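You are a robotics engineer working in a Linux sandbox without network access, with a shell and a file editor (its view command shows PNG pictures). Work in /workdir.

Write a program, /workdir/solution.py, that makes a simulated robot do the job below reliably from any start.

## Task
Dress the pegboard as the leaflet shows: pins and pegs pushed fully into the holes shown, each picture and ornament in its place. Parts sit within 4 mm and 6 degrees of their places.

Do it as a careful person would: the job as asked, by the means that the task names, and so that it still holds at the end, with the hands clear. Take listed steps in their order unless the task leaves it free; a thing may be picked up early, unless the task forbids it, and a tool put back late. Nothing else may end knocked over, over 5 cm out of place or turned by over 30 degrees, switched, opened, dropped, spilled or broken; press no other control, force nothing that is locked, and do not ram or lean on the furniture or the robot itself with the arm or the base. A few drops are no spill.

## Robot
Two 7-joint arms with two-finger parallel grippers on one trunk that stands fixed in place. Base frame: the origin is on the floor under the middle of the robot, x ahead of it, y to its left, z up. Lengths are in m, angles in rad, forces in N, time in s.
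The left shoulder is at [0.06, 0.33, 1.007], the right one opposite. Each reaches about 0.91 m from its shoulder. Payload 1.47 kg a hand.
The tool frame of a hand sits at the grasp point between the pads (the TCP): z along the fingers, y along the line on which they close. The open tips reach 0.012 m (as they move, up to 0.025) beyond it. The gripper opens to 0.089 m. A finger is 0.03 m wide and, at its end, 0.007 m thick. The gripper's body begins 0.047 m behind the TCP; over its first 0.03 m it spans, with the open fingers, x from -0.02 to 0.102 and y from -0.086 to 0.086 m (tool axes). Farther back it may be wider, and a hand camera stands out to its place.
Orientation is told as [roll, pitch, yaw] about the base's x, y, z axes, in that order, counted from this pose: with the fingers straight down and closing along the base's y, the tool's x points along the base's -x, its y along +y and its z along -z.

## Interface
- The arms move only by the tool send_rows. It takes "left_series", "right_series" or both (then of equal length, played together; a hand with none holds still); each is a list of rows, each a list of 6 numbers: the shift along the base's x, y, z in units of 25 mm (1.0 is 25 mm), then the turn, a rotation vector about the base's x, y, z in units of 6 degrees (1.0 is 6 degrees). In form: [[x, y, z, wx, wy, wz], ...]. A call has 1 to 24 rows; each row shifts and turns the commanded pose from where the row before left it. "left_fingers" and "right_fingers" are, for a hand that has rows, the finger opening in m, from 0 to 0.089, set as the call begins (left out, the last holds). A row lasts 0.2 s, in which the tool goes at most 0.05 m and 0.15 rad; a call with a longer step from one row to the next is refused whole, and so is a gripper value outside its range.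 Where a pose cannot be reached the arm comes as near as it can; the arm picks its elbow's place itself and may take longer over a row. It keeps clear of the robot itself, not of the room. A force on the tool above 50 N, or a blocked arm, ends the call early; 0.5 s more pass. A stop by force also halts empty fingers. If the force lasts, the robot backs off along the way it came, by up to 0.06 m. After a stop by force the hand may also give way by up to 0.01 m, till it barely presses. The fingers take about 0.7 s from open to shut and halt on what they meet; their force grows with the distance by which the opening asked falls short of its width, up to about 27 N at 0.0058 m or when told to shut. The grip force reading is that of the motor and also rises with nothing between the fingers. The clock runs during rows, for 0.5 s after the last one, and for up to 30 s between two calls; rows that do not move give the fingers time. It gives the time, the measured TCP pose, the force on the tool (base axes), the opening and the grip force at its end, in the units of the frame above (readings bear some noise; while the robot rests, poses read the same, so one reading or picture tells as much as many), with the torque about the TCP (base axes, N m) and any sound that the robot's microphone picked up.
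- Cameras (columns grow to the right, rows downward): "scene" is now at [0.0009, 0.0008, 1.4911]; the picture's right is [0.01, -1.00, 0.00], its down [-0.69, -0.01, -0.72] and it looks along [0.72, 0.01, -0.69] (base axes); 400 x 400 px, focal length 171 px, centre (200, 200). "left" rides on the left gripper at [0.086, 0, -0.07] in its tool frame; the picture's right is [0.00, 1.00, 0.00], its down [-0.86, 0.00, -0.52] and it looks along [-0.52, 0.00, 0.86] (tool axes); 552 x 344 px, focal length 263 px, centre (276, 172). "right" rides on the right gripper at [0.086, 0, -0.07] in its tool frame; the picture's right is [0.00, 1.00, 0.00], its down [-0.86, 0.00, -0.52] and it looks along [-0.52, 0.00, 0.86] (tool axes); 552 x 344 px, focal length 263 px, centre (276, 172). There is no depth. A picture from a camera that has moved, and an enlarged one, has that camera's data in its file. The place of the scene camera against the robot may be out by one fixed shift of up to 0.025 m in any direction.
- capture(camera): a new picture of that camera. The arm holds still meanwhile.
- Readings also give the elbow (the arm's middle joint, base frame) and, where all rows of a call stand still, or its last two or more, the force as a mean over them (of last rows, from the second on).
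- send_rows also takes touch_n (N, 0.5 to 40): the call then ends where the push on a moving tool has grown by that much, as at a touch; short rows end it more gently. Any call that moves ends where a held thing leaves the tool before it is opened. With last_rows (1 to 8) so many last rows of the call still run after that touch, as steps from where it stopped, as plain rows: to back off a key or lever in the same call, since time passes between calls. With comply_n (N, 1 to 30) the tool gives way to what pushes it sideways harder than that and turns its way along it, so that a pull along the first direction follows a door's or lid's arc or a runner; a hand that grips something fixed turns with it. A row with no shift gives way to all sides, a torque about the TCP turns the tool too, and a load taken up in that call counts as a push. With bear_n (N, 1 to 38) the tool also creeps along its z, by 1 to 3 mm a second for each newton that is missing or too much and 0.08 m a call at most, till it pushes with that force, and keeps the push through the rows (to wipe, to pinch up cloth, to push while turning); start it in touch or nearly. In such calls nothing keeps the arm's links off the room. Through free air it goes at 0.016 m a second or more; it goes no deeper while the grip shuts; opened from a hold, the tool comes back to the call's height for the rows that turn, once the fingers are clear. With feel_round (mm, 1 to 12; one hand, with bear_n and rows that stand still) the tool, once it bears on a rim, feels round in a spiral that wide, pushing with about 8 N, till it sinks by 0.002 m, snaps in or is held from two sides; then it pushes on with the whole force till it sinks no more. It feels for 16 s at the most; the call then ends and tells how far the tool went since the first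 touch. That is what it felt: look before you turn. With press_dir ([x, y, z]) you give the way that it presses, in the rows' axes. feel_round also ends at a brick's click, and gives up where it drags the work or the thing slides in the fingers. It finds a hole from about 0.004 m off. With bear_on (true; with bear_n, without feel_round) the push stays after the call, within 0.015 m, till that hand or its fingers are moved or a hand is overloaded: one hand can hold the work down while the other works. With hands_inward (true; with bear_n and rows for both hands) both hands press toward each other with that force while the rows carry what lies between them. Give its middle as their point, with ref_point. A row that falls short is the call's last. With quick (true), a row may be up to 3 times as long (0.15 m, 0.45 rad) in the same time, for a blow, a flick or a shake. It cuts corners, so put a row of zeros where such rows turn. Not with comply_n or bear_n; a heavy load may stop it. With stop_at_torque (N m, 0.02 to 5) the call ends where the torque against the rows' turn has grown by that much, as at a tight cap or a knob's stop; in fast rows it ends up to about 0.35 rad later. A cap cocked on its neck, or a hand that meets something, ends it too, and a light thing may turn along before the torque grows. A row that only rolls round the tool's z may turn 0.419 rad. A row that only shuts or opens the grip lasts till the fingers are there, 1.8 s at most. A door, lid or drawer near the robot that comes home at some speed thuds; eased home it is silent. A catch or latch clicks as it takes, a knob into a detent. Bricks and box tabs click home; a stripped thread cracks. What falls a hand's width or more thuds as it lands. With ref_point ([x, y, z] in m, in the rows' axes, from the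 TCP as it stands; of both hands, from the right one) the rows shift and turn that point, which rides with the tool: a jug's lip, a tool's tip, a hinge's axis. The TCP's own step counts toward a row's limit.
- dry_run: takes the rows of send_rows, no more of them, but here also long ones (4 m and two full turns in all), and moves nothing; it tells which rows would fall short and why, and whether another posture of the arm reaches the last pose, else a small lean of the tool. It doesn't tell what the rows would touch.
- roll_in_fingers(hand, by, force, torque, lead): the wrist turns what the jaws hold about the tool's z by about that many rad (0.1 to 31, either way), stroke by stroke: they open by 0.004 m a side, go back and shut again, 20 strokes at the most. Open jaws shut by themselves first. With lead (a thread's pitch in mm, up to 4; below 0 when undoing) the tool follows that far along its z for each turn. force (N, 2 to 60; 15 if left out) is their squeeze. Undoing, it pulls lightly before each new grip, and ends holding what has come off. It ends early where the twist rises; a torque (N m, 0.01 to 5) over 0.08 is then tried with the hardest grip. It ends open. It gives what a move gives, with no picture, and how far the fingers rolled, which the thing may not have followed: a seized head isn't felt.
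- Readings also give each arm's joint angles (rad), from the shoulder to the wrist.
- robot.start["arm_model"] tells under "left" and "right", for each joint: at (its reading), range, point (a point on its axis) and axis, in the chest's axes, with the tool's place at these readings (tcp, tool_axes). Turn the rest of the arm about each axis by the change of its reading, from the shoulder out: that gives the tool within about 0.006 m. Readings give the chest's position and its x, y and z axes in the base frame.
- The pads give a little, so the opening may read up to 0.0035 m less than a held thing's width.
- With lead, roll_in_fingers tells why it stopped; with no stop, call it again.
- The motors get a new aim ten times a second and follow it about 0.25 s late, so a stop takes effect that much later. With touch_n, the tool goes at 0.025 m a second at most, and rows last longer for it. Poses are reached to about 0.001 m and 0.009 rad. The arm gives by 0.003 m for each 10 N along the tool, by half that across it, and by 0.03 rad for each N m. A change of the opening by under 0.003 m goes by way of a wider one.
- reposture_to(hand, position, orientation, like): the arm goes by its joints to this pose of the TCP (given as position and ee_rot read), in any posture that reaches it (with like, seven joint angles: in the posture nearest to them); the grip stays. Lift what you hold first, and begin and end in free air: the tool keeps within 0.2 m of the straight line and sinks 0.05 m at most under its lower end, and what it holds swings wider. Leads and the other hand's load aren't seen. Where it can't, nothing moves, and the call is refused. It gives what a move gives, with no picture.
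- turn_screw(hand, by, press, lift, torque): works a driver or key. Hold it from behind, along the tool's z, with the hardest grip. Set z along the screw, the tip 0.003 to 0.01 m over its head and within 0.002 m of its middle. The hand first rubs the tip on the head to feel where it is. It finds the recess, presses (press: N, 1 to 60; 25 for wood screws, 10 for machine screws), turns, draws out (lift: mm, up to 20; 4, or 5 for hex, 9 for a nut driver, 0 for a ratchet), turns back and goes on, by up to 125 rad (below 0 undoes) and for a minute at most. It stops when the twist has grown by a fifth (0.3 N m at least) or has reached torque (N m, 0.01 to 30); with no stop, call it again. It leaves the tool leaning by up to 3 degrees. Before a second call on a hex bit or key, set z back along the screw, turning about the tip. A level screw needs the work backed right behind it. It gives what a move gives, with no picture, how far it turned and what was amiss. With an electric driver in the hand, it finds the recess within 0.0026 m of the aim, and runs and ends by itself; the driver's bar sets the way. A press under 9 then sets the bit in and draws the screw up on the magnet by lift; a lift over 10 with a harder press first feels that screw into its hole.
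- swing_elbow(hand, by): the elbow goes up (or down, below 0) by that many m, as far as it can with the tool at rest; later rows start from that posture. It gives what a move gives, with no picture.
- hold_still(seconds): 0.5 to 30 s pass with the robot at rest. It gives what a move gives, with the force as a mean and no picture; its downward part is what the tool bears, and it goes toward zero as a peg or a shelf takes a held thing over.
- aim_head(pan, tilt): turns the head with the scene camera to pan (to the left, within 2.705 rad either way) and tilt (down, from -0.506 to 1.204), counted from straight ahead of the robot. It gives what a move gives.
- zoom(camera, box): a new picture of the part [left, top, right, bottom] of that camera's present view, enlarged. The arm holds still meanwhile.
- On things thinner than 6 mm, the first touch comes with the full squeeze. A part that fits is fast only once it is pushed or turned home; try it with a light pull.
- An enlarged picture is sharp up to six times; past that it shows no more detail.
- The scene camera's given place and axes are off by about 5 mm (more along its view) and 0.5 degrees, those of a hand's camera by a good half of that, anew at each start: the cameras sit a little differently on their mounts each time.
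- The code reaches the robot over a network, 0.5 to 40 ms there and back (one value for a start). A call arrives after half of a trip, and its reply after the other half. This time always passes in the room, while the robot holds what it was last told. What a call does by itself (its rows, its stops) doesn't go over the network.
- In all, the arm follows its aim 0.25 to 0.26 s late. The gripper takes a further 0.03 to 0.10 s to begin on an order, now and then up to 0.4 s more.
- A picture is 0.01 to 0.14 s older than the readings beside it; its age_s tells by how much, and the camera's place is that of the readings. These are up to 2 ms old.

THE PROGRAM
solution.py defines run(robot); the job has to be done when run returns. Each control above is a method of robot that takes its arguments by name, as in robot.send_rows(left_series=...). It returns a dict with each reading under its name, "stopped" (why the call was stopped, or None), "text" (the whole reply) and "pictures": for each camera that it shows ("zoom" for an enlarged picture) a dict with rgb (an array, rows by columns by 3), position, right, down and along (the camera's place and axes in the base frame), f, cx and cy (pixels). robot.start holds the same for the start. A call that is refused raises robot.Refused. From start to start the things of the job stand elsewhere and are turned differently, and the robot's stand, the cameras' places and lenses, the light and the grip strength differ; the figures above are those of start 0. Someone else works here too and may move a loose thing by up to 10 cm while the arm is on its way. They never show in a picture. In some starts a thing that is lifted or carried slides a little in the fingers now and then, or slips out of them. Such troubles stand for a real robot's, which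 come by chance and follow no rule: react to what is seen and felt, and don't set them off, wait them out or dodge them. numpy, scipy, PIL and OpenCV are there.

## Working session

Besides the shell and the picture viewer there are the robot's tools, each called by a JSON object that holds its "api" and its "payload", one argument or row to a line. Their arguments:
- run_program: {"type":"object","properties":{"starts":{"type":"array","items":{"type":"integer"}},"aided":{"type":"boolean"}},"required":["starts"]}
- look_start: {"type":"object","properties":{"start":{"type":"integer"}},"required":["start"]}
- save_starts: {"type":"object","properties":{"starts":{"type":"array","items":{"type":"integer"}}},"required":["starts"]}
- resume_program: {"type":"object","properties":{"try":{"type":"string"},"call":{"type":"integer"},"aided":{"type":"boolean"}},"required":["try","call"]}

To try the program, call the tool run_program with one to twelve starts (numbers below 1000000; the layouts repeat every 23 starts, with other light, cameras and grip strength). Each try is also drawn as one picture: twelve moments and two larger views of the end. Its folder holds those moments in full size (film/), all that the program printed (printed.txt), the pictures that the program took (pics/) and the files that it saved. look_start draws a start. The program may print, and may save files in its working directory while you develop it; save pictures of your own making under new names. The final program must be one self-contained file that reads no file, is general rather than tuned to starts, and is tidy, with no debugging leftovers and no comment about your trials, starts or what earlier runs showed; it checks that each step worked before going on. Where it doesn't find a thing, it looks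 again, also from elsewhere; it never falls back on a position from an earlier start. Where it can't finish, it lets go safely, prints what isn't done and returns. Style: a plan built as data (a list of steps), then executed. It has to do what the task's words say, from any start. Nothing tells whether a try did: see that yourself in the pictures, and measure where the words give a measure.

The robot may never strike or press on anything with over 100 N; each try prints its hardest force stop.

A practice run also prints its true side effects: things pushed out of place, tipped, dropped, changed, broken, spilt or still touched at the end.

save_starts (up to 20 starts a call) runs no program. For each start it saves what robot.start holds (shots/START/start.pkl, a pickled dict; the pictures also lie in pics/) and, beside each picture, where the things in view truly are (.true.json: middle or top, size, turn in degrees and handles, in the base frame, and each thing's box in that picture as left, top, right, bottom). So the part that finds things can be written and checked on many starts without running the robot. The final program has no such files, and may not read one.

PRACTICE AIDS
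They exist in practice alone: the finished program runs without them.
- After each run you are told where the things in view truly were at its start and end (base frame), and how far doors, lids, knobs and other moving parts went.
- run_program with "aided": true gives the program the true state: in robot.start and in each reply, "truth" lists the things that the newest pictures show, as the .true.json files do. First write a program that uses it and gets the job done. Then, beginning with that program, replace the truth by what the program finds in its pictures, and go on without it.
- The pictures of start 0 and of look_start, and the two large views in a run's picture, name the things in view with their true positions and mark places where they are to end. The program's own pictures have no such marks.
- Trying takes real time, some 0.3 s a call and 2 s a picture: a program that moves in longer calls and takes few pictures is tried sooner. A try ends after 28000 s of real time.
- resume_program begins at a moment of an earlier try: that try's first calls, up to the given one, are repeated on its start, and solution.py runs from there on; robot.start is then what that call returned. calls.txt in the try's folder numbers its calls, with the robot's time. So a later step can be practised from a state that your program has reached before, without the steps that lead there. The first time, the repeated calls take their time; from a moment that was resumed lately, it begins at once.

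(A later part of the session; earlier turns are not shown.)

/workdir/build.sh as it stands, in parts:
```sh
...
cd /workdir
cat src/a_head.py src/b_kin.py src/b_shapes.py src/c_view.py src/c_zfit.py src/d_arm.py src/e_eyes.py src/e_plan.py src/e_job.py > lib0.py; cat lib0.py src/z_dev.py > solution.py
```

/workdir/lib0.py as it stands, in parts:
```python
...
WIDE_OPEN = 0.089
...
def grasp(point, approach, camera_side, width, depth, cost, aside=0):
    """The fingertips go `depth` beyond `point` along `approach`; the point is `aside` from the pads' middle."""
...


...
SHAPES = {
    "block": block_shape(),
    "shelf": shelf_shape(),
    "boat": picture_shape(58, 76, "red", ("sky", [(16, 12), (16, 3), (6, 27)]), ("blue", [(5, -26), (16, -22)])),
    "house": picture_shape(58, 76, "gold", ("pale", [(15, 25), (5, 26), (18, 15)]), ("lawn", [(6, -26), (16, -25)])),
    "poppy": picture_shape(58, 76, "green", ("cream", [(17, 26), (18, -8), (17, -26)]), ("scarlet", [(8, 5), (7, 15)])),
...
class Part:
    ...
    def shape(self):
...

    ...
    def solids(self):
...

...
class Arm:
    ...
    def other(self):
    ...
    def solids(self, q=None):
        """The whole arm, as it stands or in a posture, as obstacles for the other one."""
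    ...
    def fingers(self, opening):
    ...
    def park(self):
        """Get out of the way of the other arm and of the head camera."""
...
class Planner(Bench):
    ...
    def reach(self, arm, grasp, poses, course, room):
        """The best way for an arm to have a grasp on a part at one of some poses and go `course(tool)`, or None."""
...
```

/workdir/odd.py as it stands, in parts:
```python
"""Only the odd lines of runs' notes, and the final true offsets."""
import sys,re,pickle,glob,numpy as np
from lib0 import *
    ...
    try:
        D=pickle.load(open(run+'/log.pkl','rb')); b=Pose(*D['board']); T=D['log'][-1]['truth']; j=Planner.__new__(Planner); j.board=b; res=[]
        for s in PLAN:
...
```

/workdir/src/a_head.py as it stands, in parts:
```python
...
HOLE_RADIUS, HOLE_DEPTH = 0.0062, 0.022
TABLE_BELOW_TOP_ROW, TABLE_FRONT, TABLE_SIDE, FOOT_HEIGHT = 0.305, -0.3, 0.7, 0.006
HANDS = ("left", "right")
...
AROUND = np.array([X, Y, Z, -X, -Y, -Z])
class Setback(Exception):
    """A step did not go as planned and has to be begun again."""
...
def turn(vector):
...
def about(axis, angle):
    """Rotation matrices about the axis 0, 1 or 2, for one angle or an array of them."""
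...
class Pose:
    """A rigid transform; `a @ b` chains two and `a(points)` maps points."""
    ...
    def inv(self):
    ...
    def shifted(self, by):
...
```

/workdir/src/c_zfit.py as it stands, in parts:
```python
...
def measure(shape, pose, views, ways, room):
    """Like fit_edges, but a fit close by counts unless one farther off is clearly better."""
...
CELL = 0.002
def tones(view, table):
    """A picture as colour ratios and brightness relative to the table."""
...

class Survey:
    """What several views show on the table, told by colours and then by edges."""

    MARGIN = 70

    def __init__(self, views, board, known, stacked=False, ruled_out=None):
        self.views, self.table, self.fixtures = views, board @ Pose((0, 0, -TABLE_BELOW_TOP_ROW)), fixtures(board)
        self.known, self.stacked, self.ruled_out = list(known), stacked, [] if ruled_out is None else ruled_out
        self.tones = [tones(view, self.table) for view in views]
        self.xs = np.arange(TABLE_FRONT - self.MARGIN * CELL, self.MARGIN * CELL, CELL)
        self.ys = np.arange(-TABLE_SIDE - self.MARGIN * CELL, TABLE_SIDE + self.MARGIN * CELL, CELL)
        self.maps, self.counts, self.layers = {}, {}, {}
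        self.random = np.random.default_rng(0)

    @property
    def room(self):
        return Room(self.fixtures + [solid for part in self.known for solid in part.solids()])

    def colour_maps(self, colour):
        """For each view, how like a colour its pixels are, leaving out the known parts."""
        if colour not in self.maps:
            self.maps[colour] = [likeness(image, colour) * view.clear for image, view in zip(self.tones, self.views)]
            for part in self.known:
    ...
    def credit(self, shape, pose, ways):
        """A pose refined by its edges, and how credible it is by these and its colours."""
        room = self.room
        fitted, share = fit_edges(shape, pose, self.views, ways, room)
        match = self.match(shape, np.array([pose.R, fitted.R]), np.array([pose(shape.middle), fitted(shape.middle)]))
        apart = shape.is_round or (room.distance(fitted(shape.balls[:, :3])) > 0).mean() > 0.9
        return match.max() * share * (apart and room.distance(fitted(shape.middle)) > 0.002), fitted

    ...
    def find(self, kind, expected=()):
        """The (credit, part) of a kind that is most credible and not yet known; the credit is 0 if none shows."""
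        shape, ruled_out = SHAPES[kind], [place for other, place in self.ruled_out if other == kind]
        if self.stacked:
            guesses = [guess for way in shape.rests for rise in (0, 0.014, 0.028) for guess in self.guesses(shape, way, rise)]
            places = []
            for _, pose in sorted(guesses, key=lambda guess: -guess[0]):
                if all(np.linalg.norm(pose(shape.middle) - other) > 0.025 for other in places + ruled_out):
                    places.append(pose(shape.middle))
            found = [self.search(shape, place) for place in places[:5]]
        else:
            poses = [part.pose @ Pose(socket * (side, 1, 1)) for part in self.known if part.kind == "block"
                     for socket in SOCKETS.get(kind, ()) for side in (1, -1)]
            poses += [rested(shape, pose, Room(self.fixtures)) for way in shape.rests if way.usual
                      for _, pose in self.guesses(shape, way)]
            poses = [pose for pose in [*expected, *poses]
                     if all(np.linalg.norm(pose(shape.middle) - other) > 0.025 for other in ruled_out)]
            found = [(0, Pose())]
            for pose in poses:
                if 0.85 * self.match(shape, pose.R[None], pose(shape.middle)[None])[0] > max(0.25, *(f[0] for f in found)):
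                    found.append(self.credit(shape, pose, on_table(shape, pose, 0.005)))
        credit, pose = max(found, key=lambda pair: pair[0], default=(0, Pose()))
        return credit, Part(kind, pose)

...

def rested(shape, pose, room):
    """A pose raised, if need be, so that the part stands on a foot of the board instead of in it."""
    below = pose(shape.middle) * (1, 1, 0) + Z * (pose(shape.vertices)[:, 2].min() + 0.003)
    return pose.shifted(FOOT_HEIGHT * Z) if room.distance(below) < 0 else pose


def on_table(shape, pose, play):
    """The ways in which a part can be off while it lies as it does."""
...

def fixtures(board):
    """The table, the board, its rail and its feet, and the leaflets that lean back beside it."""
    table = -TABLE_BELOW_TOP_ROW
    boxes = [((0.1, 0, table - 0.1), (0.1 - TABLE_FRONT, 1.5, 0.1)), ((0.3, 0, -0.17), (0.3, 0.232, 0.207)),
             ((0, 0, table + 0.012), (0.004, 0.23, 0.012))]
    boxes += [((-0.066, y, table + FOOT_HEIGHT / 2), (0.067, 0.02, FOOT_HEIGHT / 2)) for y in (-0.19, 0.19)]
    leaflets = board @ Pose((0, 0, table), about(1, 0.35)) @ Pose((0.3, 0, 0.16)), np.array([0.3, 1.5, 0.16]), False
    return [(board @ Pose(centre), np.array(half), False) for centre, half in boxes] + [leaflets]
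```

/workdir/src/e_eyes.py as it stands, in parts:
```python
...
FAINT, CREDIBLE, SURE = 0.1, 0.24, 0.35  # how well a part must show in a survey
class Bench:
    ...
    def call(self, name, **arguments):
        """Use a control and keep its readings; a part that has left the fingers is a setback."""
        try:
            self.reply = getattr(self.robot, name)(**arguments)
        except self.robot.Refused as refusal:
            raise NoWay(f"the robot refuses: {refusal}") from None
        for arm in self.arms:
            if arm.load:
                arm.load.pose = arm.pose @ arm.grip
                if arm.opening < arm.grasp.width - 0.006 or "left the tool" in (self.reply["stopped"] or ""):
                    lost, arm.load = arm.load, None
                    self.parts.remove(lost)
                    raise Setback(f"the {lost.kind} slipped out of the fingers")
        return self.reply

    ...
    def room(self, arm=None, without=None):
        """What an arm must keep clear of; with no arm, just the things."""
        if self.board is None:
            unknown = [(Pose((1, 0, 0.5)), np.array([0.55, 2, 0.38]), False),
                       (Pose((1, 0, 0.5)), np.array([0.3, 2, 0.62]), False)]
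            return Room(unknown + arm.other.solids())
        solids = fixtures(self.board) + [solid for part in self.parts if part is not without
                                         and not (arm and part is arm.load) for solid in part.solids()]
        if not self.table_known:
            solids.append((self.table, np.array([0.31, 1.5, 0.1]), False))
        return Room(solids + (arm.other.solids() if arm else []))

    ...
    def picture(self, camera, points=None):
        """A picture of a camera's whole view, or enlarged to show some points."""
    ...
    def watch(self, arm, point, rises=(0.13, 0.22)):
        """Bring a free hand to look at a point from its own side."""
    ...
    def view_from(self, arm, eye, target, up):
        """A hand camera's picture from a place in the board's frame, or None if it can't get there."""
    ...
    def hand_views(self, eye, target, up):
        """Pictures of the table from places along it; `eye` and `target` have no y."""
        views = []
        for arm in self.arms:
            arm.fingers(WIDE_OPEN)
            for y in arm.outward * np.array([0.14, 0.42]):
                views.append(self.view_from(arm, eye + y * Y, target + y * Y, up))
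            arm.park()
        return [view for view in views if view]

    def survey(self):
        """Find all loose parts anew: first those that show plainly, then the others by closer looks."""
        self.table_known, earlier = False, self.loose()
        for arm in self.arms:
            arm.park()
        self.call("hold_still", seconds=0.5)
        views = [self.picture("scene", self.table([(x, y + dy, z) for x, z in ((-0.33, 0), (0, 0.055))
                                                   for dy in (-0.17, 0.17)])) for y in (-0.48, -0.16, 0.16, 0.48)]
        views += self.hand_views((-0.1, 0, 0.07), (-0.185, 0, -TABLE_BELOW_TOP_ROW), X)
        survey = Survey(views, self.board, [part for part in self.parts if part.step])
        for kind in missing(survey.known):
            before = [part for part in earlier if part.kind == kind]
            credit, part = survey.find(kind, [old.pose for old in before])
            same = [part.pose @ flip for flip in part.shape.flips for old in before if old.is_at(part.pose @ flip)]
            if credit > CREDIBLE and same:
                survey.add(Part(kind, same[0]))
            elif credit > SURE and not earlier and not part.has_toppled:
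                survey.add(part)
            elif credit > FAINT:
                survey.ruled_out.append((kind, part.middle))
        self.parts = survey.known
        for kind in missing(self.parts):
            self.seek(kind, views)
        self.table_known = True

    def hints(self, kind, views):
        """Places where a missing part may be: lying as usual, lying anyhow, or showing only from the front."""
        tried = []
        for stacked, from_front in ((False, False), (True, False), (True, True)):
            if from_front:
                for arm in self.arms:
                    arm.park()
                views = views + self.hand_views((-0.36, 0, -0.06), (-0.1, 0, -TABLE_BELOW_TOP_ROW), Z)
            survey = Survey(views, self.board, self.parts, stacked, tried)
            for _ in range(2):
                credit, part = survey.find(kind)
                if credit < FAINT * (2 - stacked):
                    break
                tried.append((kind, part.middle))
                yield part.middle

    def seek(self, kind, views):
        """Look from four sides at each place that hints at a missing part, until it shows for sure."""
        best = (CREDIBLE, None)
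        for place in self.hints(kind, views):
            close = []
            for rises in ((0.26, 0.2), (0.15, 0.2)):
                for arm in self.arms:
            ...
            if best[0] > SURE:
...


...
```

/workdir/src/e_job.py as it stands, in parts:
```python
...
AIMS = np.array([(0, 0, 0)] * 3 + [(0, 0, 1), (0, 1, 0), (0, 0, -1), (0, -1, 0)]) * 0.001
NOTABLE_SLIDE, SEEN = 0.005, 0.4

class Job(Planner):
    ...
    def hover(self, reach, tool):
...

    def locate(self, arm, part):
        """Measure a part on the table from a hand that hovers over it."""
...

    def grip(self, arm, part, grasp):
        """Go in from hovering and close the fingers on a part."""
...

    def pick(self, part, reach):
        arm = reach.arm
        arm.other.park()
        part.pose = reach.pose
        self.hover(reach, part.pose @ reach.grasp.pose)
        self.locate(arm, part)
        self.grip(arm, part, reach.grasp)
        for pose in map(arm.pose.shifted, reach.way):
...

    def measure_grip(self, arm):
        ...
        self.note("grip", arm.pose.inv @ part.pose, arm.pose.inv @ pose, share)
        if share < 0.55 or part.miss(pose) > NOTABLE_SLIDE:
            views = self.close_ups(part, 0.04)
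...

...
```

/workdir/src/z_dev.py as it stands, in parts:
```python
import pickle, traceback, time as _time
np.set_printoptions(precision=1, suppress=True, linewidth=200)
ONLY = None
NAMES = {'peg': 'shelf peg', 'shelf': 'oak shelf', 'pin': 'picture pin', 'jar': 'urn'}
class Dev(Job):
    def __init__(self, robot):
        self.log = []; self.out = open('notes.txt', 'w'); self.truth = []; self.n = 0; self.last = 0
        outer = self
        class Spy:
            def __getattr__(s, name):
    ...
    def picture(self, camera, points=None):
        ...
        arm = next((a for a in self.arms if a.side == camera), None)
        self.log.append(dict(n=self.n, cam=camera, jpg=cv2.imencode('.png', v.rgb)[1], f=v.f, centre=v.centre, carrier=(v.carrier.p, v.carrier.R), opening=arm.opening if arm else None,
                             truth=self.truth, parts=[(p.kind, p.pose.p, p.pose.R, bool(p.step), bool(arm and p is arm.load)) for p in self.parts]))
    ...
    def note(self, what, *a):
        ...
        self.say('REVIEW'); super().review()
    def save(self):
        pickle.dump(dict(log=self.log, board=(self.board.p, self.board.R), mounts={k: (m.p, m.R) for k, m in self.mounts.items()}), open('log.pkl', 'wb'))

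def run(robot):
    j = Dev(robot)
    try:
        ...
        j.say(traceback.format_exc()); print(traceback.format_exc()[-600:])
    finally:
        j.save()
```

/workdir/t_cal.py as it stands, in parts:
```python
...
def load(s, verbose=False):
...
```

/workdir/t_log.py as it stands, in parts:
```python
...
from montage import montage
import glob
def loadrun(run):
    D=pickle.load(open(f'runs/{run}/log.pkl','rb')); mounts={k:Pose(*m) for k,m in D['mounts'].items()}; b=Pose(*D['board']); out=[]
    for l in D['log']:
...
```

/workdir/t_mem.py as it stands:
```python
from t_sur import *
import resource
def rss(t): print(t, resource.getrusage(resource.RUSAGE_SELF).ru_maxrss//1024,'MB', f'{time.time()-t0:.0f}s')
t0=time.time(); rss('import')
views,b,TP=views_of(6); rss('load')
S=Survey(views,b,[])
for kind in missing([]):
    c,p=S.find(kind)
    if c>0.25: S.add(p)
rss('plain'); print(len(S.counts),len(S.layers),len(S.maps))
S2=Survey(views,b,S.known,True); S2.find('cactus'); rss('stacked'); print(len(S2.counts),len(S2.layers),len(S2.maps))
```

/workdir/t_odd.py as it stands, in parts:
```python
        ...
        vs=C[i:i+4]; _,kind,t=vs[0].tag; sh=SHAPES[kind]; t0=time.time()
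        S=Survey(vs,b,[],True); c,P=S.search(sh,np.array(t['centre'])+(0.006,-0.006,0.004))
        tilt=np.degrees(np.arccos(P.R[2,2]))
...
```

View /workdir/v/a.png

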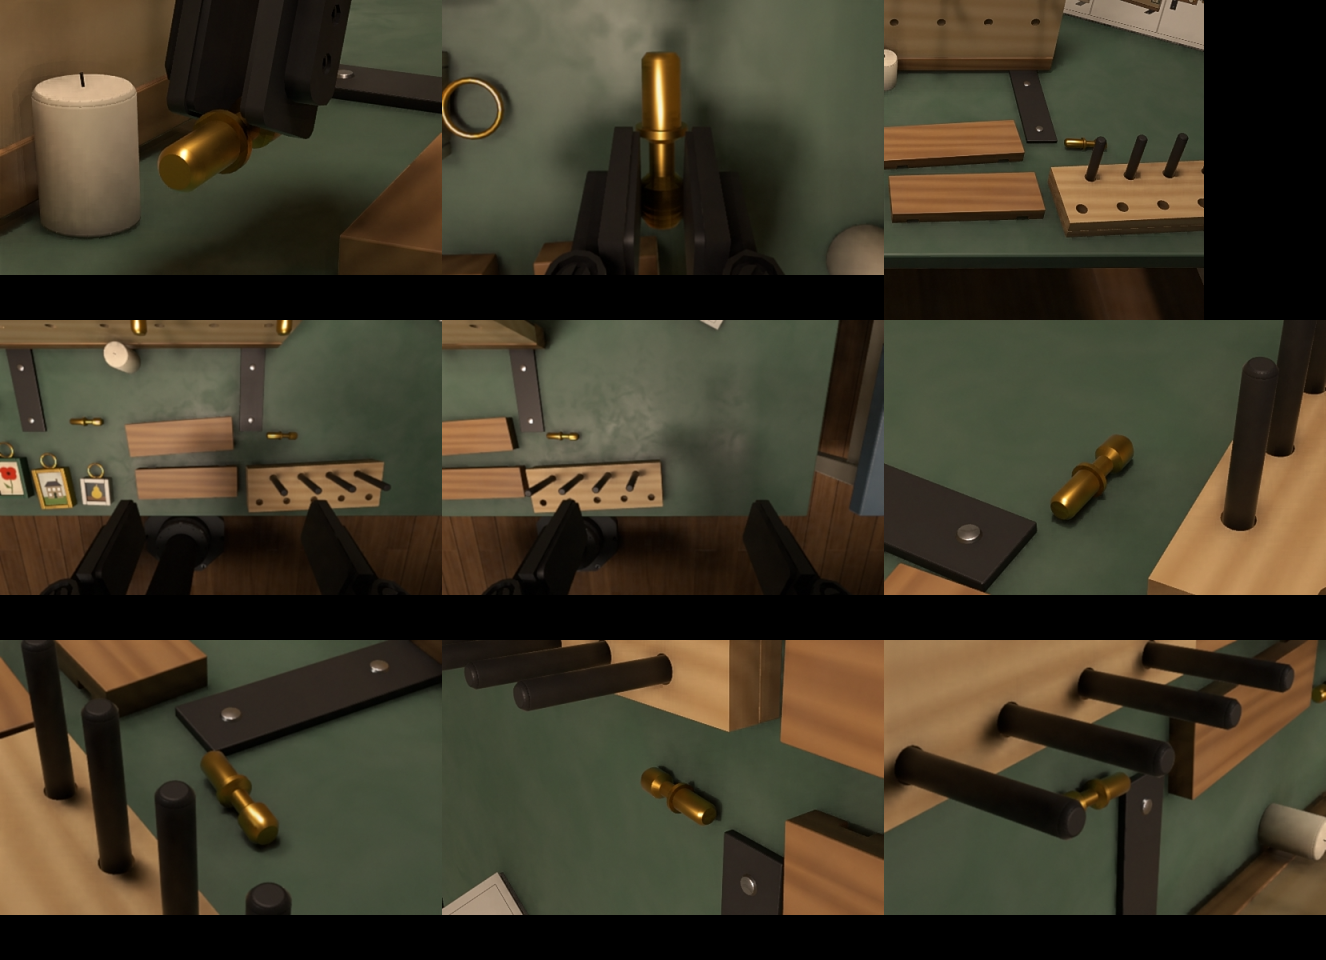

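```bash
cd /workdir && cat > ed.py <<'EOF'
def sub(path, old, new, count=1):
    path='src/'+path if not path.startswith(('t_','odd','src/')) else path
    s=open(path).read(); assert s.count(old)>=1, (path, old[:60]); open(path,'w').write(s.replace(old,new,count))
def between(path, start, end, new):
    path='src/'+path; s=open(path).read(); a=s.index(start); b=s.index(end,a+1) if end else len(s)
    open(path,'w').write(s[:a]+new+s[b:])
EOF
python - <<'EOF'
from ed import *
sub('a_head.py','TABLE_BELOW_TOP_ROW, TABLE_FRONT, TABLE_SIDE, FOOT_HEIGHT = 0.305, -0.3, 0.7, 0.006','BOARD_SIDE, FOOT_HEIGHT = 0.232, 0.006\nTABLE_BELOW_TOP_ROW, TABLE_FRONT, TABLE_REAR, TABLE_SIDE = 0.305, -0.3, 0.14, 0.7')
sub('c_zfit.py','self.xs = np.arange(TABLE_FRONT - self.MARGIN * CELL, self.MARGIN * CELL, CELL)','self.xs = np.arange(TABLE_FRONT - self.MARGIN * CELL, TABLE_REAR + self.MARGIN * CELL, CELL)')
sub('c_zfit.py','''        shape, ruled_out = SHAPES[kind], [place for other, place in self.ruled_out if other == kind]
''','''        shape, ruled_out = SHAPES[kind], [place for other, place in self.ruled_out if other == kind]
        if kind != self.sought:
            self.sought, self.maps, self.layers = kind, {}, {}
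''')
sub('c_zfit.py','self.maps, self.counts, self.layers = {}, {}, {}','self.sought, self.maps, self.counts, self.layers = None, {}, {}, {}')
sub('c_zfit.py','''        room = self.room
        return max(found, key=''','''        room, flat = self.room, [settled(shape, pose, self.table.p[2]) for _, pose in found]
        found += [(1.1 * credit, pose) for credit, pose in (self.credit(shape, pose, on_table(shape, pose, 0.006))
                                                            for pose in flat)]
        return max(found, key=''')
sub('c_zfit.py','''def rested(shape''','''def settled(shape, pose, level):
    """The nearest pose in which a part lies flat on a level surface."""
    up = pose.R[2]
    spin = about(2, np.arctan2(-up[1], -up[0]) * shape.is_round)
    flat = max((spin @ way.pose.R[2] for way in shape.rests), key=up.dot)
    pose = pose @ Pose(shape.middle, turn(np.cross(flat, up))) @ Pose(-shape.middle)
    return pose.shifted((level - pose(shape.vertices)[:, 2].min()) * Z)


def rested(shape''')
between('c_zfit.py','def fixtures(board):',None,'''def fixtures(board):
    """The table, the board with the space behind it, its rail and its feet."""
    table = -TABLE_BELOW_TOP_ROW
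    boxes = [((0.1, 0, table - 0.1), (0.1 - TABLE_FRONT, 1.5, 0.1)), ((0.3, 0, -0.17), (0.3, BOARD_SIDE, 0.207)),
             ((0, 0, table + 0.012), (0.004, BOARD_SIDE, 0.012))]
    boxes += [((-0.066, y, table + FOOT_HEIGHT / 2), (0.067, 0.02, FOOT_HEIGHT / 2)) for y in (-0.19, 0.19)]
    return [(board @ Pose(centre), np.array(half), False) for centre, half in boxes]


def leaflets(table, parts):
    """The space of the leaflets that lean back on both sides of the board, behind the parts that lie there."""
    places = [table.inv(part.middle) for part in parts]
    fronts = {side: max([0] + [x + 0.035 for x, y, _ in places if side * y > BOARD_SIDE]) for side in (1, -1)}
    return [(table @ Pose((front, 0, 0), about(1, 0.35)) @ Pose((0.3, 0.75 * side, 0.16)), np.array([0.3, 0.75, 0.16]), False)
            for side, front in fronts.items()]


''')
sub('e_eyes.py','''        solids = fixtures(self.board) + [solid for part in self.parts if part is not without
                                         and not (arm and part is arm.load) for solid in part.solids()]
''','''        solids = fixtures(self.board) + leaflets(self.table, self.parts)
        solids += [solid for part in self.parts if part is not without and not (arm and part is arm.load)
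                   for solid in part.solids()]
''')
sub('e_eyes.py','((-0.33, 0), (0, 0.055))','((-0.33, 0), (TABLE_REAR, 0.04))')
between('e_job.py','    def locate(self','    def grip(self','''    def locate(self, reach, part):
        """Hover over a part on the table and measure it; one that shows poorly is looked at from aside too."""
        arm, tool, room = reach.arm, part.pose @ reach.grasp.pose, self.room(without=part)
        arm.other.park()
        self.hover(reach, tool)
        views, ways = [self.picture(arm.side)], on_table(part.shape, part.pose, 0.005)
        pose, share = measure(part.shape, part.pose, views, ways, room)
        self.note("pick", part, pose, share)
        if SEEN / 2 < share < PLAIN:
            self.watch(arm, part.middle, (0.2, 0.28))
            views.append(self.picture(arm.side, part.middle + 0.07 * AROUND))
            pose, share = measure(part.shape, part.pose, views, ways, room)
            self.note("pick", part, pose, share)
            self.hover(reach, tool)
        if share < SEEN:
            raise Setback(f"the {part.kind} is not where it was")
        part.pose = pose

''')
sub('e_job.py','''        arm = reach.arm
        arm.other.park()
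        part.pose = reach.pose
        self.hover(reach, part.pose @ reach.grasp.pose)
        self.locate(arm, part)
''','''        arm, part.pose = reach.arm, reach.pose
        self.locate(reach, part)
''')
sub('e_job.py','''        arm.other.park()
        self.hover(reach._replace(opening=reach.grasp.width), part.pose @ reach.grasp.pose)
        self.locate(arm, part)
''','''        self.locate(reach._replace(opening=reach.grasp.width), part)
''')
sub('e_job.py','NOTABLE_SLIDE, SEEN = 0.005, 0.4','NOTABLE_SLIDE = 0.005\nSEEN, PLAIN = 0.4, 0.55  # shares of a part\'s outline that lie on edges')
sub('e_job.py','if share < 0.55 or','if share < PLAIN or')
# dev: stream the log
sub('z_dev.py',"self.log = []; self.out","self.logf = open('log.pkl', 'wb'); self.out")
sub('z_dev.py',"self.log.append(dict(n=self.n","self.dump(dict(n=self.n")
between('z_dev.py','    def save(self):','def run(robot)','''    def dump(self, entry): pickle.dump(entry, self.logf); self.logf.flush()
    def find_board(self):
        super().find_board()
        self.dump(dict(board=(self.board.p, self.board.R), mounts={k: (m.p, m.R) for k, m in self.mounts.items()}))

''')
sub('z_dev.py','''    finally:
        j.save()''','')
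open('logs.py','w').write('''import pickle
def read(path):
    f=open(path,'rb'); D=dict(log=[])
    while True:
        try: e=pickle.load(f)
        except Exception: return D
        if 'board' in e: D.update(e)
        else: D['log'].append(e)
''')
sub('t_log.py',"D=pickle.load(open(f'runs/{run}/log.pkl','rb'))","D=logs.read(f'runs/{run}/log.pkl')")
sub('t_log.py',"import glob","import glob,logs")
sub('odd.py',"D=pickle.load(open(run+'/log.pkl','rb'))","D=logs.read(run+'/log.pkl')")
sub('odd.py',"import sys,","import logs,sys,")
EOF
./build.sh; export OMP_NUM_THREADS=1; python t_mem.py; (python t_sur.py 0 1 2 3 4 5 6 7 8 9 10 11 | sed 's/block.*pin \(0.[0-9]*  \)/\1/' > v/s1.txt 2>&1 &  python t_odd.py 022_start24 022_start27 022_start33 > v/s2.txt 2>&1; python t_sim.py 2 9 >> v/s2.txt 2>&1; wait); cat v/s1.txt v/s2.txt
python - <<'EOF'
from t_log import *
V,b=loadrun('023_start11'); vs=[v for v in V if 771<=v.n<=789]
S=Survey(vs,b,[p for p in vs[0].parts if p.step]); 
for k in SHAPES:
    c,p=S.find(k); print(k,round(c,2),b.inv(p.middle).round(3))
EOF
```

```text
import 92 MB 0s
load 122 MB 0s
plain 244 MB 17s
18 0 1
stacked 272 MB 27s
16 24 2
0 32s 0.58  0.57  0.55  0.53  0.44 [EXTRA block 0.36] [EXTRA shelf 0.44] [EXTRA house 0.06] [EXTRA poppy 0.07] [EXTRA fern 0.19] [EXTRA pear 0.23] [EXTRA candle 0.34] [EXTRA cactus 0.06] [EXTRA jar 0.08] [EXTRA peg 0.39] [EXTRA pin 0.08]
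1 36s 0.58  0.57  0.52  0.51  0.43 [EXTRA block 0.42] [EXTRA shelf 0.32] [EXTRA house 0.12] [EXTRA poppy 0.05] [EXTRA fern 0.11] [EXTRA pear 0.15] [EXTRA vase 0.06] [EXTRA candle 0.18] [EXTRA cactus 0.06] [EXTRA jar 0.08] [EXTRA peg 0.33] [EXTRA pin 0.07]
2 43s 0.57  0.44  0.44  0.34/2.4L  0.31/2.0L [EXTRA block 0.26] [EXTRA shelf 0.25] [EXTRA house 0.07] [EXTRA fern 0.12] [EXTRA pear 0.19] [EXTRA vase 0.10] [EXTRA candle 0.15] [EXTRA cactus 0.06] [EXTRA jar 0.09] [EXTRA peg 0.34] [EXTRA pin 0.15]
3 28s 0.64  0.62  0.56  0.56  0.56 [EXTRA block 0.40] [EXTRA house 0.08] [EXTRA poppy 0.06] [EXTRA fern 0.11] [EXTRA pear 0.10] [EXTRA vase 0.21] [EXTRA candle 0.17] [EXTRA cactus 0.12] [EXTRA jar 0.16] [EXTRA peg 0.43] [EXTRA pin 0.17]
4 28s 0.61  0.59  0.59  0.58  0.43 [EXTRA block 0.19] [EXTRA shelf 0.11] [EXTRA house 0.12] [EXTRA poppy 0.06] [EXTRA fern 0.14] [EXTRA pear 0.18] [EXTRA candle 0.30] [EXTRA cactus 0.08] [EXTRA jar 0.06] [EXTRA peg 0.33] [EXTRA pin 0.08]
5 28s 0.60  0.58  0.57  0.52  0.42 [EXTRA block 0.41] [EXTRA house 0.06] [EXTRA poppy 0.05] [EXTRA fern 0.17] [EXTRA pear 0.18] [EXTRA vase 0.10] [EXTRA candle 0.24] [EXTRA cactus 0.09] [EXTRA jar 0.10] [EXTRA peg 0.36] [EXTRA pin 0.10]
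6 27s 0.59  0.58  0.58  0.55  0.51 [EXTRA block 0.37] [EXTRA shelf 0.31] [EXTRA house 0.07] [EXTRA fern 0.17] [EXTRA pear 0.20] [EXTRA vase 0.19] [EXTRA candle 0.30] [EXTRA cactus 0.09] [EXTRA jar 0.27] [EXTRA peg 0.31] [EXTRA pin 0.09]
7 31s 0.49  0.50  0.49  0.49  0.42 [EXTRA block 0.36] [EXTRA shelf 0.24] [EXTRA house 0.09] [EXTRA fern 0.14] [EXTRA pear 0.14] [EXTRA candle 0.32] [EXTRA cactus 0.11] [EXTRA jar 0.06] [EXTRA peg 0.35] [EXTRA pin 0.07]
8 33s 0.57  0.57  0.56  0.54  0.50 [EXTRA block 0.33] [EXTRA shelf 0.25] [EXTRA house 0.07] [EXTRA poppy 0.06] [EXTRA fern 0.15] [EXTRA pear 0.16] [EXTRA vase 0.09] [EXTRA candle 0.25] [EXTRA cactus 0.08] [EXTRA jar 0.28] [EXTRA peg 0.34] [EXTRA pin 0.24]
9 32s 0.59  0.59  0.61  0.58  0.57 [EXTRA block 0.33] [EXTRA shelf 0.62] [EXTRA house 0.07] [EXTRA poppy 0.06] [EXTRA fern 0.15] [EXTRA pear 0.20] [EXTRA vase 0.06] [EXTRA candle 0.20] [EXTRA cactus 0.06] [EXTRA jar 0.12] [EXTRA peg 0.45] [EXTRA pin 0.07]
10 30s 0.60  0.59  0.57  0.56  0.50 [EXTRA block 0.35] [EXTRA shelf 0.29] [EXTRA house 0.10] [EXTRA poppy 0.05] [EXTRA fern 0.12] [EXTRA pear 0.16] [EXTRA candle 0.19] [EXTRA cactus 0.09] [EXTRA jar 0.12] [EXTRA peg 0.39] [EXTRA pin 0.12]
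11 36s 0.53  0.55  0.51  0.46  0.32L [EXTRA block 0.36] [EXTRA shelf 0.26] [EXTRA house 0.06] [EXTRA poppy 0.08] [EXTRA fern 0.08] [EXTRA pear 0.21] [EXTRA candle 0.20] [EXTRA cactus 0.05] [EXTRA jar 0.10] [EXTRA peg 0.39] [EXTRA pin 0.13]
24 238 peg 0.38 [ 0.6  0.1 -0.4] 89 90 4s
27 242 peg 0.48 [ 0.1 -0.1 -0.4] 65 65 3s
27 252 peg 0.49 [-0.1 -0.4 -0.8] 8 8 4s
27 262 shelf 0.69 [ 0.2 -0.3 -0.5] 4 4 7s
27 273 fern 0.43 [-0.5  0.1  0.1] 90 90 4s
27 285 pin 0.21 [ 19.9 -46.6  26.9] 70 92 4s
27 296 poppy 0.37 [ 0.   0.3 -0.7] 90 90 5s
33 249 peg 0.39 [ 0.1  0.5 -0.2] 90 90 4s
33 259 shelf 0.51 [-0.1  0.2 -0.2] 172 172 9s
33 271 fern 0.25 [-1.2 -0.1  0.7] 90 90 5s
33 284 pin 0.44 [-0.4  0.   0. ] 92 92 3s
33 296 pear 0.52 [ 0.1  0.  -1.2] 88 88 2s
33 306 pin 0.59 [-0.7  0.3  0.1] 92 92 2s
2 57s {'reposture_to': 185, 'send_rows': 281} 222 1.1 SHIFT:pin MEET:pin via7 MEET:shelf MEET:shelf
9 30s {'reposture_to': 165, 'send_rows': 275} 235 0.1 MEET:shelf DRAG:shelf MEET:shelf SHIFT:candle
block 0.74 [-0.197 -0.298 -0.291]
shelf 0.26 [ 0.133  0.455 -0.296]
boat 0.09 [ 0.109  0.332 -0.297]
house 0.14 [ 0.101  0.328 -0.297]
poppy 0.06 [-0.252 -0.66  -0.297]
fern 0.16 [ 0.111  0.345 -0.297]
pear 0.18 [ 0.135 -0.538 -0.297]
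vase 0.06 [ 0.135  0.595 -0.275]
candle 0.18 [ 0.112  0.363 -0.278]
cactus 0.07 [-0.23  -0.697 -0.275]
jar 0.86 [ 0.039  0.318 -0.279]
peg 0.29 [ 0.074  0.689 -0.263]
pin 0.37 [ 0.072  0.343 -0.297]
```

```bash
cd /workdir && python - <<'EOF'
from ed import *
between('c_zfit.py','class Survey:','        self.ys = ','''class Survey:
    """What several views show on the table, told by colours and then by edges.

    It looks for parts that lie as usual in front of the board, or flat beside it (rear), or anyhow (stacked).
    """

    MARGIN = 70

    def __init__(self, views, board, known, ruled_out=(), rear=False, stacked=False):
        self.views, self.table, self.fixtures = views, board @ Pose((0, 0, -TABLE_BELOW_TOP_ROW)), fixtures(board)
        self.known, self.ruled_out, self.rear, self.stacked = list(known), list(ruled_out), rear, stacked
        self.tones = [tones(view, self.table) for view in views]
        near, far = (-0.02, TABLE_REAR) if rear else (TABLE_FRONT, 0)
        self.xs = np.arange(near - self.MARGIN * CELL, far + self.MARGIN * CELL, CELL)
''')
sub('c_zfit.py','for way in shape.rests if way.usual\n','for way in shape.rests if way.usual or self.rear\n')
between('e_eyes.py','    def hints(self','    def seek(self','''    def hints(self, kind, views):
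        """Places where a missing part may be; all but the first come with the help of views from the front."""
        tried = []
        for stacked, rear in ((False, False), (False, True), (True, False)):
            if rear:
                views = views + self.hand_views((-0.36, 0, -0.06), (-0.1, 0, -TABLE_BELOW_TOP_ROW), Z)
            survey = Survey(views, self.board, self.parts, tried, rear, stacked)
            for _ in range(3 if stacked else 2):
                credit, part = survey.find(kind)
                if credit < (FAINT if stacked else SURE if rear else 2 * FAINT):
                    break
                survey.ruled_out.append((kind, part.middle))
                yield part.middle
            tried = survey.ruled_out

''')
sub('e_eyes.py','''        for arm in self.arms:
            arm.fingers(WIDE_OPEN)
            for y in''','''        for arm in self.arms:
            arm.other.park()
            arm.fingers(WIDE_OPEN)
            for y in''')
sub('e_eyes.py','''                views.append(self.view_from(arm, eye + y * Y, target + y * Y, up))
            arm.park()
''','''                views.append(self.view_from(arm, eye + y * Y, target + y * Y, up))
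        self.arms[-1].park()
''')
sub('t_odd.py','Survey(vs,b,[],True)','Survey(vs,b,[],stacked=True)')
EOF
./build.sh; python - <<'EOF'
from t_log import *
V,b=loadrun('023_start11'); vs=[v for v in V if 771<=v.n<=808]
S=Survey(vs,b,[p for p in vs[0].parts if p.step],rear=True); 
for k in SHAPES:
    c,p=S.find(k); print(k,round(c,2),b.inv(p.middle).round(3))
EOF
```

```text
block 0.22 [ 0.106  0.49  -0.291]
shelf 0.12 [ 0.113  0.524 -0.296]
boat 0 [-0.805 -0.03  -1.031]
house 0.07 [ 0.104  0.32  -0.297]
poppy 0.05 [ 0.015  0.285 -0.276]
fern 0.1 [ 0.093  0.701 -0.253]
pear 0.13 [ 0.142 -0.505 -0.297]
vase 0 [-0.805 -0.03  -1.015]
candle 0.15 [ 0.067  0.583 -0.278]
cactus 0.08 [-0.004 -0.09  -0.275]
jar 0.74 [ 0.039  0.318 -0.279]
peg 0.29 [ 0.056 -0.7   -0.299]
pin 0.26 [ 0.028  0.326 -0.278]
```

{"api": "run_program", "payload": {
  "starts": [0,2,9,11,25],
  "aided": true
}}

```text
start 0: the program ran to its end; ended at 2123 s after 1201 calls; force stops 0; side effects: none; picture: runs/024_start0/film.png
truly, at the start (base frame, m): black shelf peg middle [0.59, -0.195, 0.794], turned -87.0 degrees; black shelf peg middle [0.592, -0.243, 0.794], turned -87.0 degrees; black shelf peg middle [0.595, -0.291, 0.794], turned -87.0 degrees; black shelf peg middle [0.597, -0.339, 0.794], turned -87.0 degrees; little oak shelf middle [0.563, -0.031, 0.749], turned -97.0 degrees; little oak shelf middle [0.665, -0.034, 0.749], turned -88.0 degrees; brass picture pin middle [0.725, -0.064, 0.766], turned -101.0 degrees; black-framed fern miniature middle [0.607, 0.362, 0.748], turned -106.0 degrees; brass picture pin middle [0.74, -0.128, 0.766], turned -72.0 degrees; gold-framed house miniature middle [0.596, 0.196, 0.748], turned -88.0 degrees; brass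 picture pin middle [0.554, -0.365, 0.778], turned 132.0 degrees; white-framed pear miniature middle [0.584, 0.117, 0.748], turned -90.0 degrees; brass picture pin middle [0.649, -0.288, 0.766], turned 159.0 degrees; red-framed boat miniature middle [0.583, 0.48, 0.748], turned -89.0 degrees; brass picture pin middle [0.563, -0.461, 0.766], turned -142.0 degrees; green-framed poppy miniature middle [0.601, 0.275, 0.748], turned -90.0 degrees
truly, at the end (base frame, m): black shelf peg middle [0.785, -0.036, 0.974], turned 95.0 degrees; black shelf peg middle [0.785, -0.165, 0.974], turned 91.0 degrees; black shelf peg middle [0.785, 0.095, 0.834], turned -113.0 degrees; black shelf peg middle [0.785, 0.224, 0.834], turned 87.0 degrees; little oak shelf middle [0.776, 0.159, 0.842], turned -90.0 degrees; little oak shelf middle [0.777, -0.101, 0.982], turned -90.0 degrees; brass picture pin middle [0.8, 0.095, 1.044], turned -103.0 degrees; black-framed fern miniature middle [0.797, 0.224, 1.0], turned -90.0 degrees; brass picture pin middle [0.8, 0.225, 1.044], turned 78.0 degrees; gold-framed house miniature middle [0.797, 0.095, 1.0], turned -90.0 degrees; brass picture pin middle [0.8, -0.035, 0.904], turned -87.0 degrees; white-framed pear miniature middle [0.797, 0.03, 0.943], turned -90.0 degrees; brass picture pin middle [0.8, 0.03, 0.974], turned -90.0 degrees; red-framed boat miniature middle [0.796, -0.034, 0.86], turned -91.0 degrees; brass picture pin middle [0.8, -0.166, 0.904], turned 95.0 degrees; green-framed poppy miniature middle [0.766, -0.165, 0.798], turned -90.0 degrees
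SETBACK the poppy slipped out of the fingers
SETBACK no clear way for the left arm
not done: ['poppy']

start 2: the program ran to its end; ended at 1868 s after 1158 calls; force stops 0; side effects: none; picture: runs/024_start2/film.png
truly, at the start (base frame, m): black shelf peg middle [0.592, -0.298, 0.794], turned -87.0 degrees; black shelf peg middle [0.595, -0.346, 0.794], turned -87.0 degrees; black shelf peg middle [0.597, -0.394, 0.794], turned -87.0 degrees; black shelf peg middle [0.6, -0.441, 0.794], turned -87.0 degrees; little oak shelf middle [0.579, -0.147, 0.749], turned -88.0 degrees; little oak shelf middle [0.662, -0.138, 0.749], turned -86.0 degrees; brass picture pin middle [0.727, -0.199, 0.766], turned -90.0 degrees; black-framed fern miniature middle [0.603, 0.26, 0.748], turned -95.0 degrees; brass picture pin middle [0.561, -0.513, 0.766], turned -174.0 degrees; gold-framed house miniature middle [0.581, 0.099, 0.748], turned -87.0 degrees; brass picture pin middle [0.663, -0.314, 0.748], turned -1.0 degrees; white-framed pear miniature middle [0.576, 0.02, 0.748], turned -92.0 degrees; brass picture pin middle [0.761, -0.314, 0.748], turned -179.0 degrees; red-framed boat miniature middle [0.598, 0.359, 0.748], turned -108.0 degrees; brass picture pin middle [0.65, -0.328, 0.766], turned 112.0 degrees; green-framed poppy miniature middle [0.601, 0.175, 0.748], turned -90.0 degrees
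truly, at the end (base frame, m): black shelf peg middle [0.785, -0.136, 0.974], turned 104.0 degrees; black shelf peg middle [0.785, -0.005, 0.834], turned 91.0 degrees; black shelf peg middle [0.785, 0.125, 0.834], turned 94.0 degrees; little oak shelf middle [0.776, -0.202, 0.982], turned 90.0 degrees; little oak shelf middle [0.776, 0.06, 0.842], turned -90.0 degrees; brass picture pin middle [0.8, -0.07, 0.975], turned 91.0 degrees; black-framed fern miniature middle [0.603, 0.26, 0.748], turned -95.0 degrees; brass picture pin middle [0.8, -0.135, 0.904], turned 94.0 degrees; gold-framed house miniature middle [0.797, -0.005, 1.0], turned -90.0 degrees; brass picture pin middle [0.8, -0.005, 1.044], turned -79.0 degrees; white-framed pear miniature middle [0.797, -0.069, 0.943], turned -90.0 degrees; brass picture pin middle [0.761, -0.314, 0.748], turned -179.0 degrees; red-framed boat miniature middle [0.796, -0.135, 0.86], turned -90.0 degrees; brass picture pin middle [0.8, -0.265, 0.904], turned 89.0 degrees; green-framed poppy miniature middle [0.797, -0.266, 0.86], turned -90.0 degrees; little blue vase middle [0.775, 0.105, 0.881], turned 2.0 degrees
SETBACK no way to take a pin to its place
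SETBACK no way to take a pin to its place
SETBACK no way to take a pin to its place
SETBACK no way to take a pin to its place
SETBACK no way to take a pin to its place
SETBACK no way to take a pin to its place
SETBACK no way to take a pin to its place
SETBACK no way to take a pin to its place
SETBACK no way to take a pin to its place
SETBACK no way to take a pin to its place
not done: ['pin', 'fern']

start 9: the program ran to its end; ended at 1557 s after 1070 calls; force stops 0; side effects: none; picture: runs/024_start9/film.png
truly, at the start (base frame, m): black shelf peg middle [0.601, -0.036, 0.794], turned -95.0 degrees; black shelf peg middle [0.597, -0.084, 0.794], turned -95.0 degrees; black shelf peg middle [0.593, -0.132, 0.794], turned -95.0 degrees; black shelf peg middle [0.589, -0.179, 0.794], turned -95.0 degrees; little oak shelf middle [0.539, 0.145, 0.749], turned 89.0 degrees; little oak shelf middle [0.767, 0.173, 0.749], turned -86.0 degrees; brass picture pin middle [0.625, 0.079, 0.766], turned -139.0 degrees; black-framed fern miniature middle [0.593, 0.568, 0.748], turned -85.0 degrees; brass picture pin middle [0.598, 0.188, 0.766], turned -138.0 degrees; gold-framed house miniature middle [0.578, 0.381, 0.748], turned -85.0 degrees; brass picture pin middle [0.648, 0.14, 0.766], turned 61.0 degrees; white-framed pear miniature middle [0.607, 0.286, 0.748], turned -85.0 degrees; brass picture pin middle [0.6, -0.259, 0.766], turned -176.0 degrees; red-framed boat miniature middle [0.579, 0.694, 0.748], turned -81.0 degrees; brass picture pin middle [0.713, -0.14, 0.766], turned 5.0 degrees; green-framed poppy miniature middle [0.64, 0.481, 0.748], turned -85.0 degrees
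truly, at the end (base frame, m): black shelf peg middle [0.785, 0.035, 0.974], turned -40.0 degrees; black shelf peg middle [0.785, 0.425, 0.834], turned 89.0 degrees; black shelf peg middle [0.785, 0.295, 0.834], turned -86.0 degrees; black shelf peg middle [0.785, 0.165, 0.974], turned -93.0 degrees; little oak shelf middle [0.776, 0.36, 0.842], turned 90.0 degrees; little oak shelf middle [0.776, 0.1, 0.982], turned -90.0 degrees; brass picture pin middle [0.8, 0.165, 0.904], turned 90.0 degrees; black-framed fern miniature middle [0.796, 0.426, 1.0], turned -90.0 degrees; brass picture pin middle [0.8, 0.035, 0.904], turned 92.0 degrees; gold-framed house miniature middle [0.796, 0.296, 1.0], turned -90.0 degrees; brass picture pin middle [0.8, 0.23, 0.974], turned -88.0 degrees; white-framed pear miniature middle [0.797, 0.23, 0.943], turned -90.0 degrees; brass picture pin middle [0.8, 0.426, 1.044], turned 91.0 degrees; red-framed boat miniature middle [0.796, 0.166, 0.86], turned -90.0 degrees; brass picture pin middle [0.8, 0.295, 1.044], turned -90.0 degrees; green-framed poppy miniature middle [0.796, 0.035, 0.86], turned -90.0 degrees
SETBACK the peg does not go into its place
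not done: []

start 11: the program ran to its end; ended at 1227 s after 870 calls; force stops 0; side effects: none; picture: runs/024_start11/film.png
truly, at the start (base frame, m): black shelf peg middle [0.633, -0.196, 0.794], turned -92.0 degrees; black shelf peg middle [0.631, -0.244, 0.794], turned -92.0 degrees; black shelf peg middle [0.629, -0.292, 0.794], turned -92.0 degrees; black shelf peg middle [0.627, -0.34, 0.794], turned -92.0 degrees; little oak shelf middle [0.578, -0.04, 0.749], turned -90.0 degrees; little oak shelf middle [0.668, -0.04, 0.749], turned -90.0 degrees; brass picture pin middle [0.528, -0.261, 0.766], turned 118.0 degrees; black-framed fern miniature middle [0.633, 0.359, 0.748], turned -102.0 degrees; brass picture pin middle [0.658, -0.433, 0.766], turned -30.0 degrees; gold-framed house miniature middle [0.6, 0.183, 0.748], turned -79.0 degrees; brass picture pin middle [0.735, -0.098, 0.748], turned 4.0 degrees; white-framed pear miniature middle [0.578, 0.099, 0.748], turned -89.0 degrees; brass picture pin middle [0.526, -0.03, 0.766], turned -141.0 degrees; red-framed boat miniature middle [0.616, 0.46, 0.748], turned -69.0 degrees; brass picture pin middle [0.526, -0.3, 0.766], turned 111.0 degrees; green-framed poppy miniature middle [0.601, 0.275, 0.748], turned -90.0 degrees
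truly, at the end (base frame, m): black shelf peg middle [0.785, 0.095, 0.834], turned 94.0 degrees; black shelf peg middle [0.785, 0.225, 0.834], turned 77.0 degrees; black shelf peg middle [0.785, -0.036, 0.974], turned 95.0 degrees; black shelf peg middle [0.785, -0.165, 0.974], turned -124.0 degrees; little oak shelf middle [0.776, 0.161, 0.842], turned 90.0 degrees; little oak shelf middle [0.777, -0.1, 0.982], turned -90.0 degrees; brass picture pin middle [0.8, 0.095, 1.044], turned -79.0 degrees; black-framed fern miniature middle [0.797, 0.225, 1.0], turned -90.0 degrees; brass picture pin middle [0.8, -0.035, 0.904], turned 88.0 degrees; gold-framed house miniature middle [0.796, 0.096, 1.0], turned -90.0 degrees; brass picture pin middle [0.8, 0.225, 1.044], turned 89.0 degrees; white-framed pear miniature middle [0.797, 0.029, 0.943], turned -90.0 degrees; brass picture pin middle [0.8, -0.165, 0.904], turned 102.0 degrees; red-framed boat miniature middle [0.796, -0.035, 0.86], turned -90.0 degrees; brass picture pin middle [0.8, 0.029, 0.974], turned -85.0 degrees; green-framed poppy miniature middle [0.796, -0.166, 0.86], turned -90.0 degrees
not done: []

start 25: the program ran to its end; ended at 2182 s after 1277 calls; force stops 0; side effects: none; picture: runs/024_start25/film.png
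truly, at the start (base frame, m): black shelf peg middle [0.592, -0.298, 0.794], turned -87.0 degrees; black shelf peg middle [0.595, -0.346, 0.794], turned -87.0 degrees; black shelf peg middle [0.597, -0.394, 0.794], turned -87.0 degrees; black shelf peg middle [0.6, -0.441, 0.794], turned -87.0 degrees; little oak shelf middle [0.579, -0.147, 0.749], turned -88.0 degrees; little oak shelf middle [0.662, -0.138, 0.749], turned -86.0 degrees; brass picture pin middle [0.727, -0.199, 0.766], turned -90.0 degrees; black-framed fern miniature middle [0.603, 0.26, 0.748], turned -95.0 degrees; brass picture pin middle [0.561, -0.513, 0.766], turned -174.0 degrees; gold-framed house miniature middle [0.581, 0.099, 0.748], turned -87.0 degrees; brass picture pin middle [0.663, -0.314, 0.748], turned -1.0 degrees; white-framed pear miniature middle [0.576, 0.02, 0.748], turned -92.0 degrees; brass picture pin middle [0.761, -0.314, 0.748], turned -179.0 degrees; red-framed boat miniature middle [0.598, 0.359, 0.748], turned -108.0 degrees; brass picture pin middle [0.65, -0.328, 0.766], turned 112.0 degrees; green-framed poppy miniature middle [0.601, 0.175, 0.748], turned -90.0 degrees
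truly, at the end (base frame, m): black shelf peg middle [0.785, -0.136, 0.974], turned 104.0 degrees; black shelf peg middle [0.785, 0.124, 0.834], turned 95.0 degrees; black shelf peg middle [0.785, -0.005, 0.834], turned 91.0 degrees; little oak shelf middle [0.776, -0.202, 0.982], turned 90.0 degrees; little oak shelf middle [0.777, 0.059, 0.842], turned 90.0 degrees; brass picture pin middle [0.8, -0.135, 0.905], turned 90.0 degrees; black-framed fern miniature middle [0.796, 0.126, 1.0], turned -90.0 degrees; brass picture pin middle [0.8, -0.265, 0.904], turned -98.0 degrees; gold-framed house miniature middle [0.796, -0.006, 1.0], turned -90.0 degrees; brass picture pin middle [0.8, 0.125, 1.044], turned 86.0 degrees; white-framed pear miniature middle [0.797, -0.069, 0.943], turned -90.0 degrees; brass picture pin middle [0.8, -0.006, 1.044], turned -90.0 degrees; red-framed boat miniature middle [0.797, -0.134, 0.86], turned -90.0 degrees; brass picture pin middle [0.8, -0.07, 0.975], turned -89.0 degrees; green-framed poppy miniature middle [0.797, -0.264, 0.86], turned -90.0 degrees; little blue vase middle [0.776, 0.105, 0.881], turned 2.0 degrees
SETBACK the fingers did not close on the pin
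SETBACK the fingers did not close on the pear
not done: []
```

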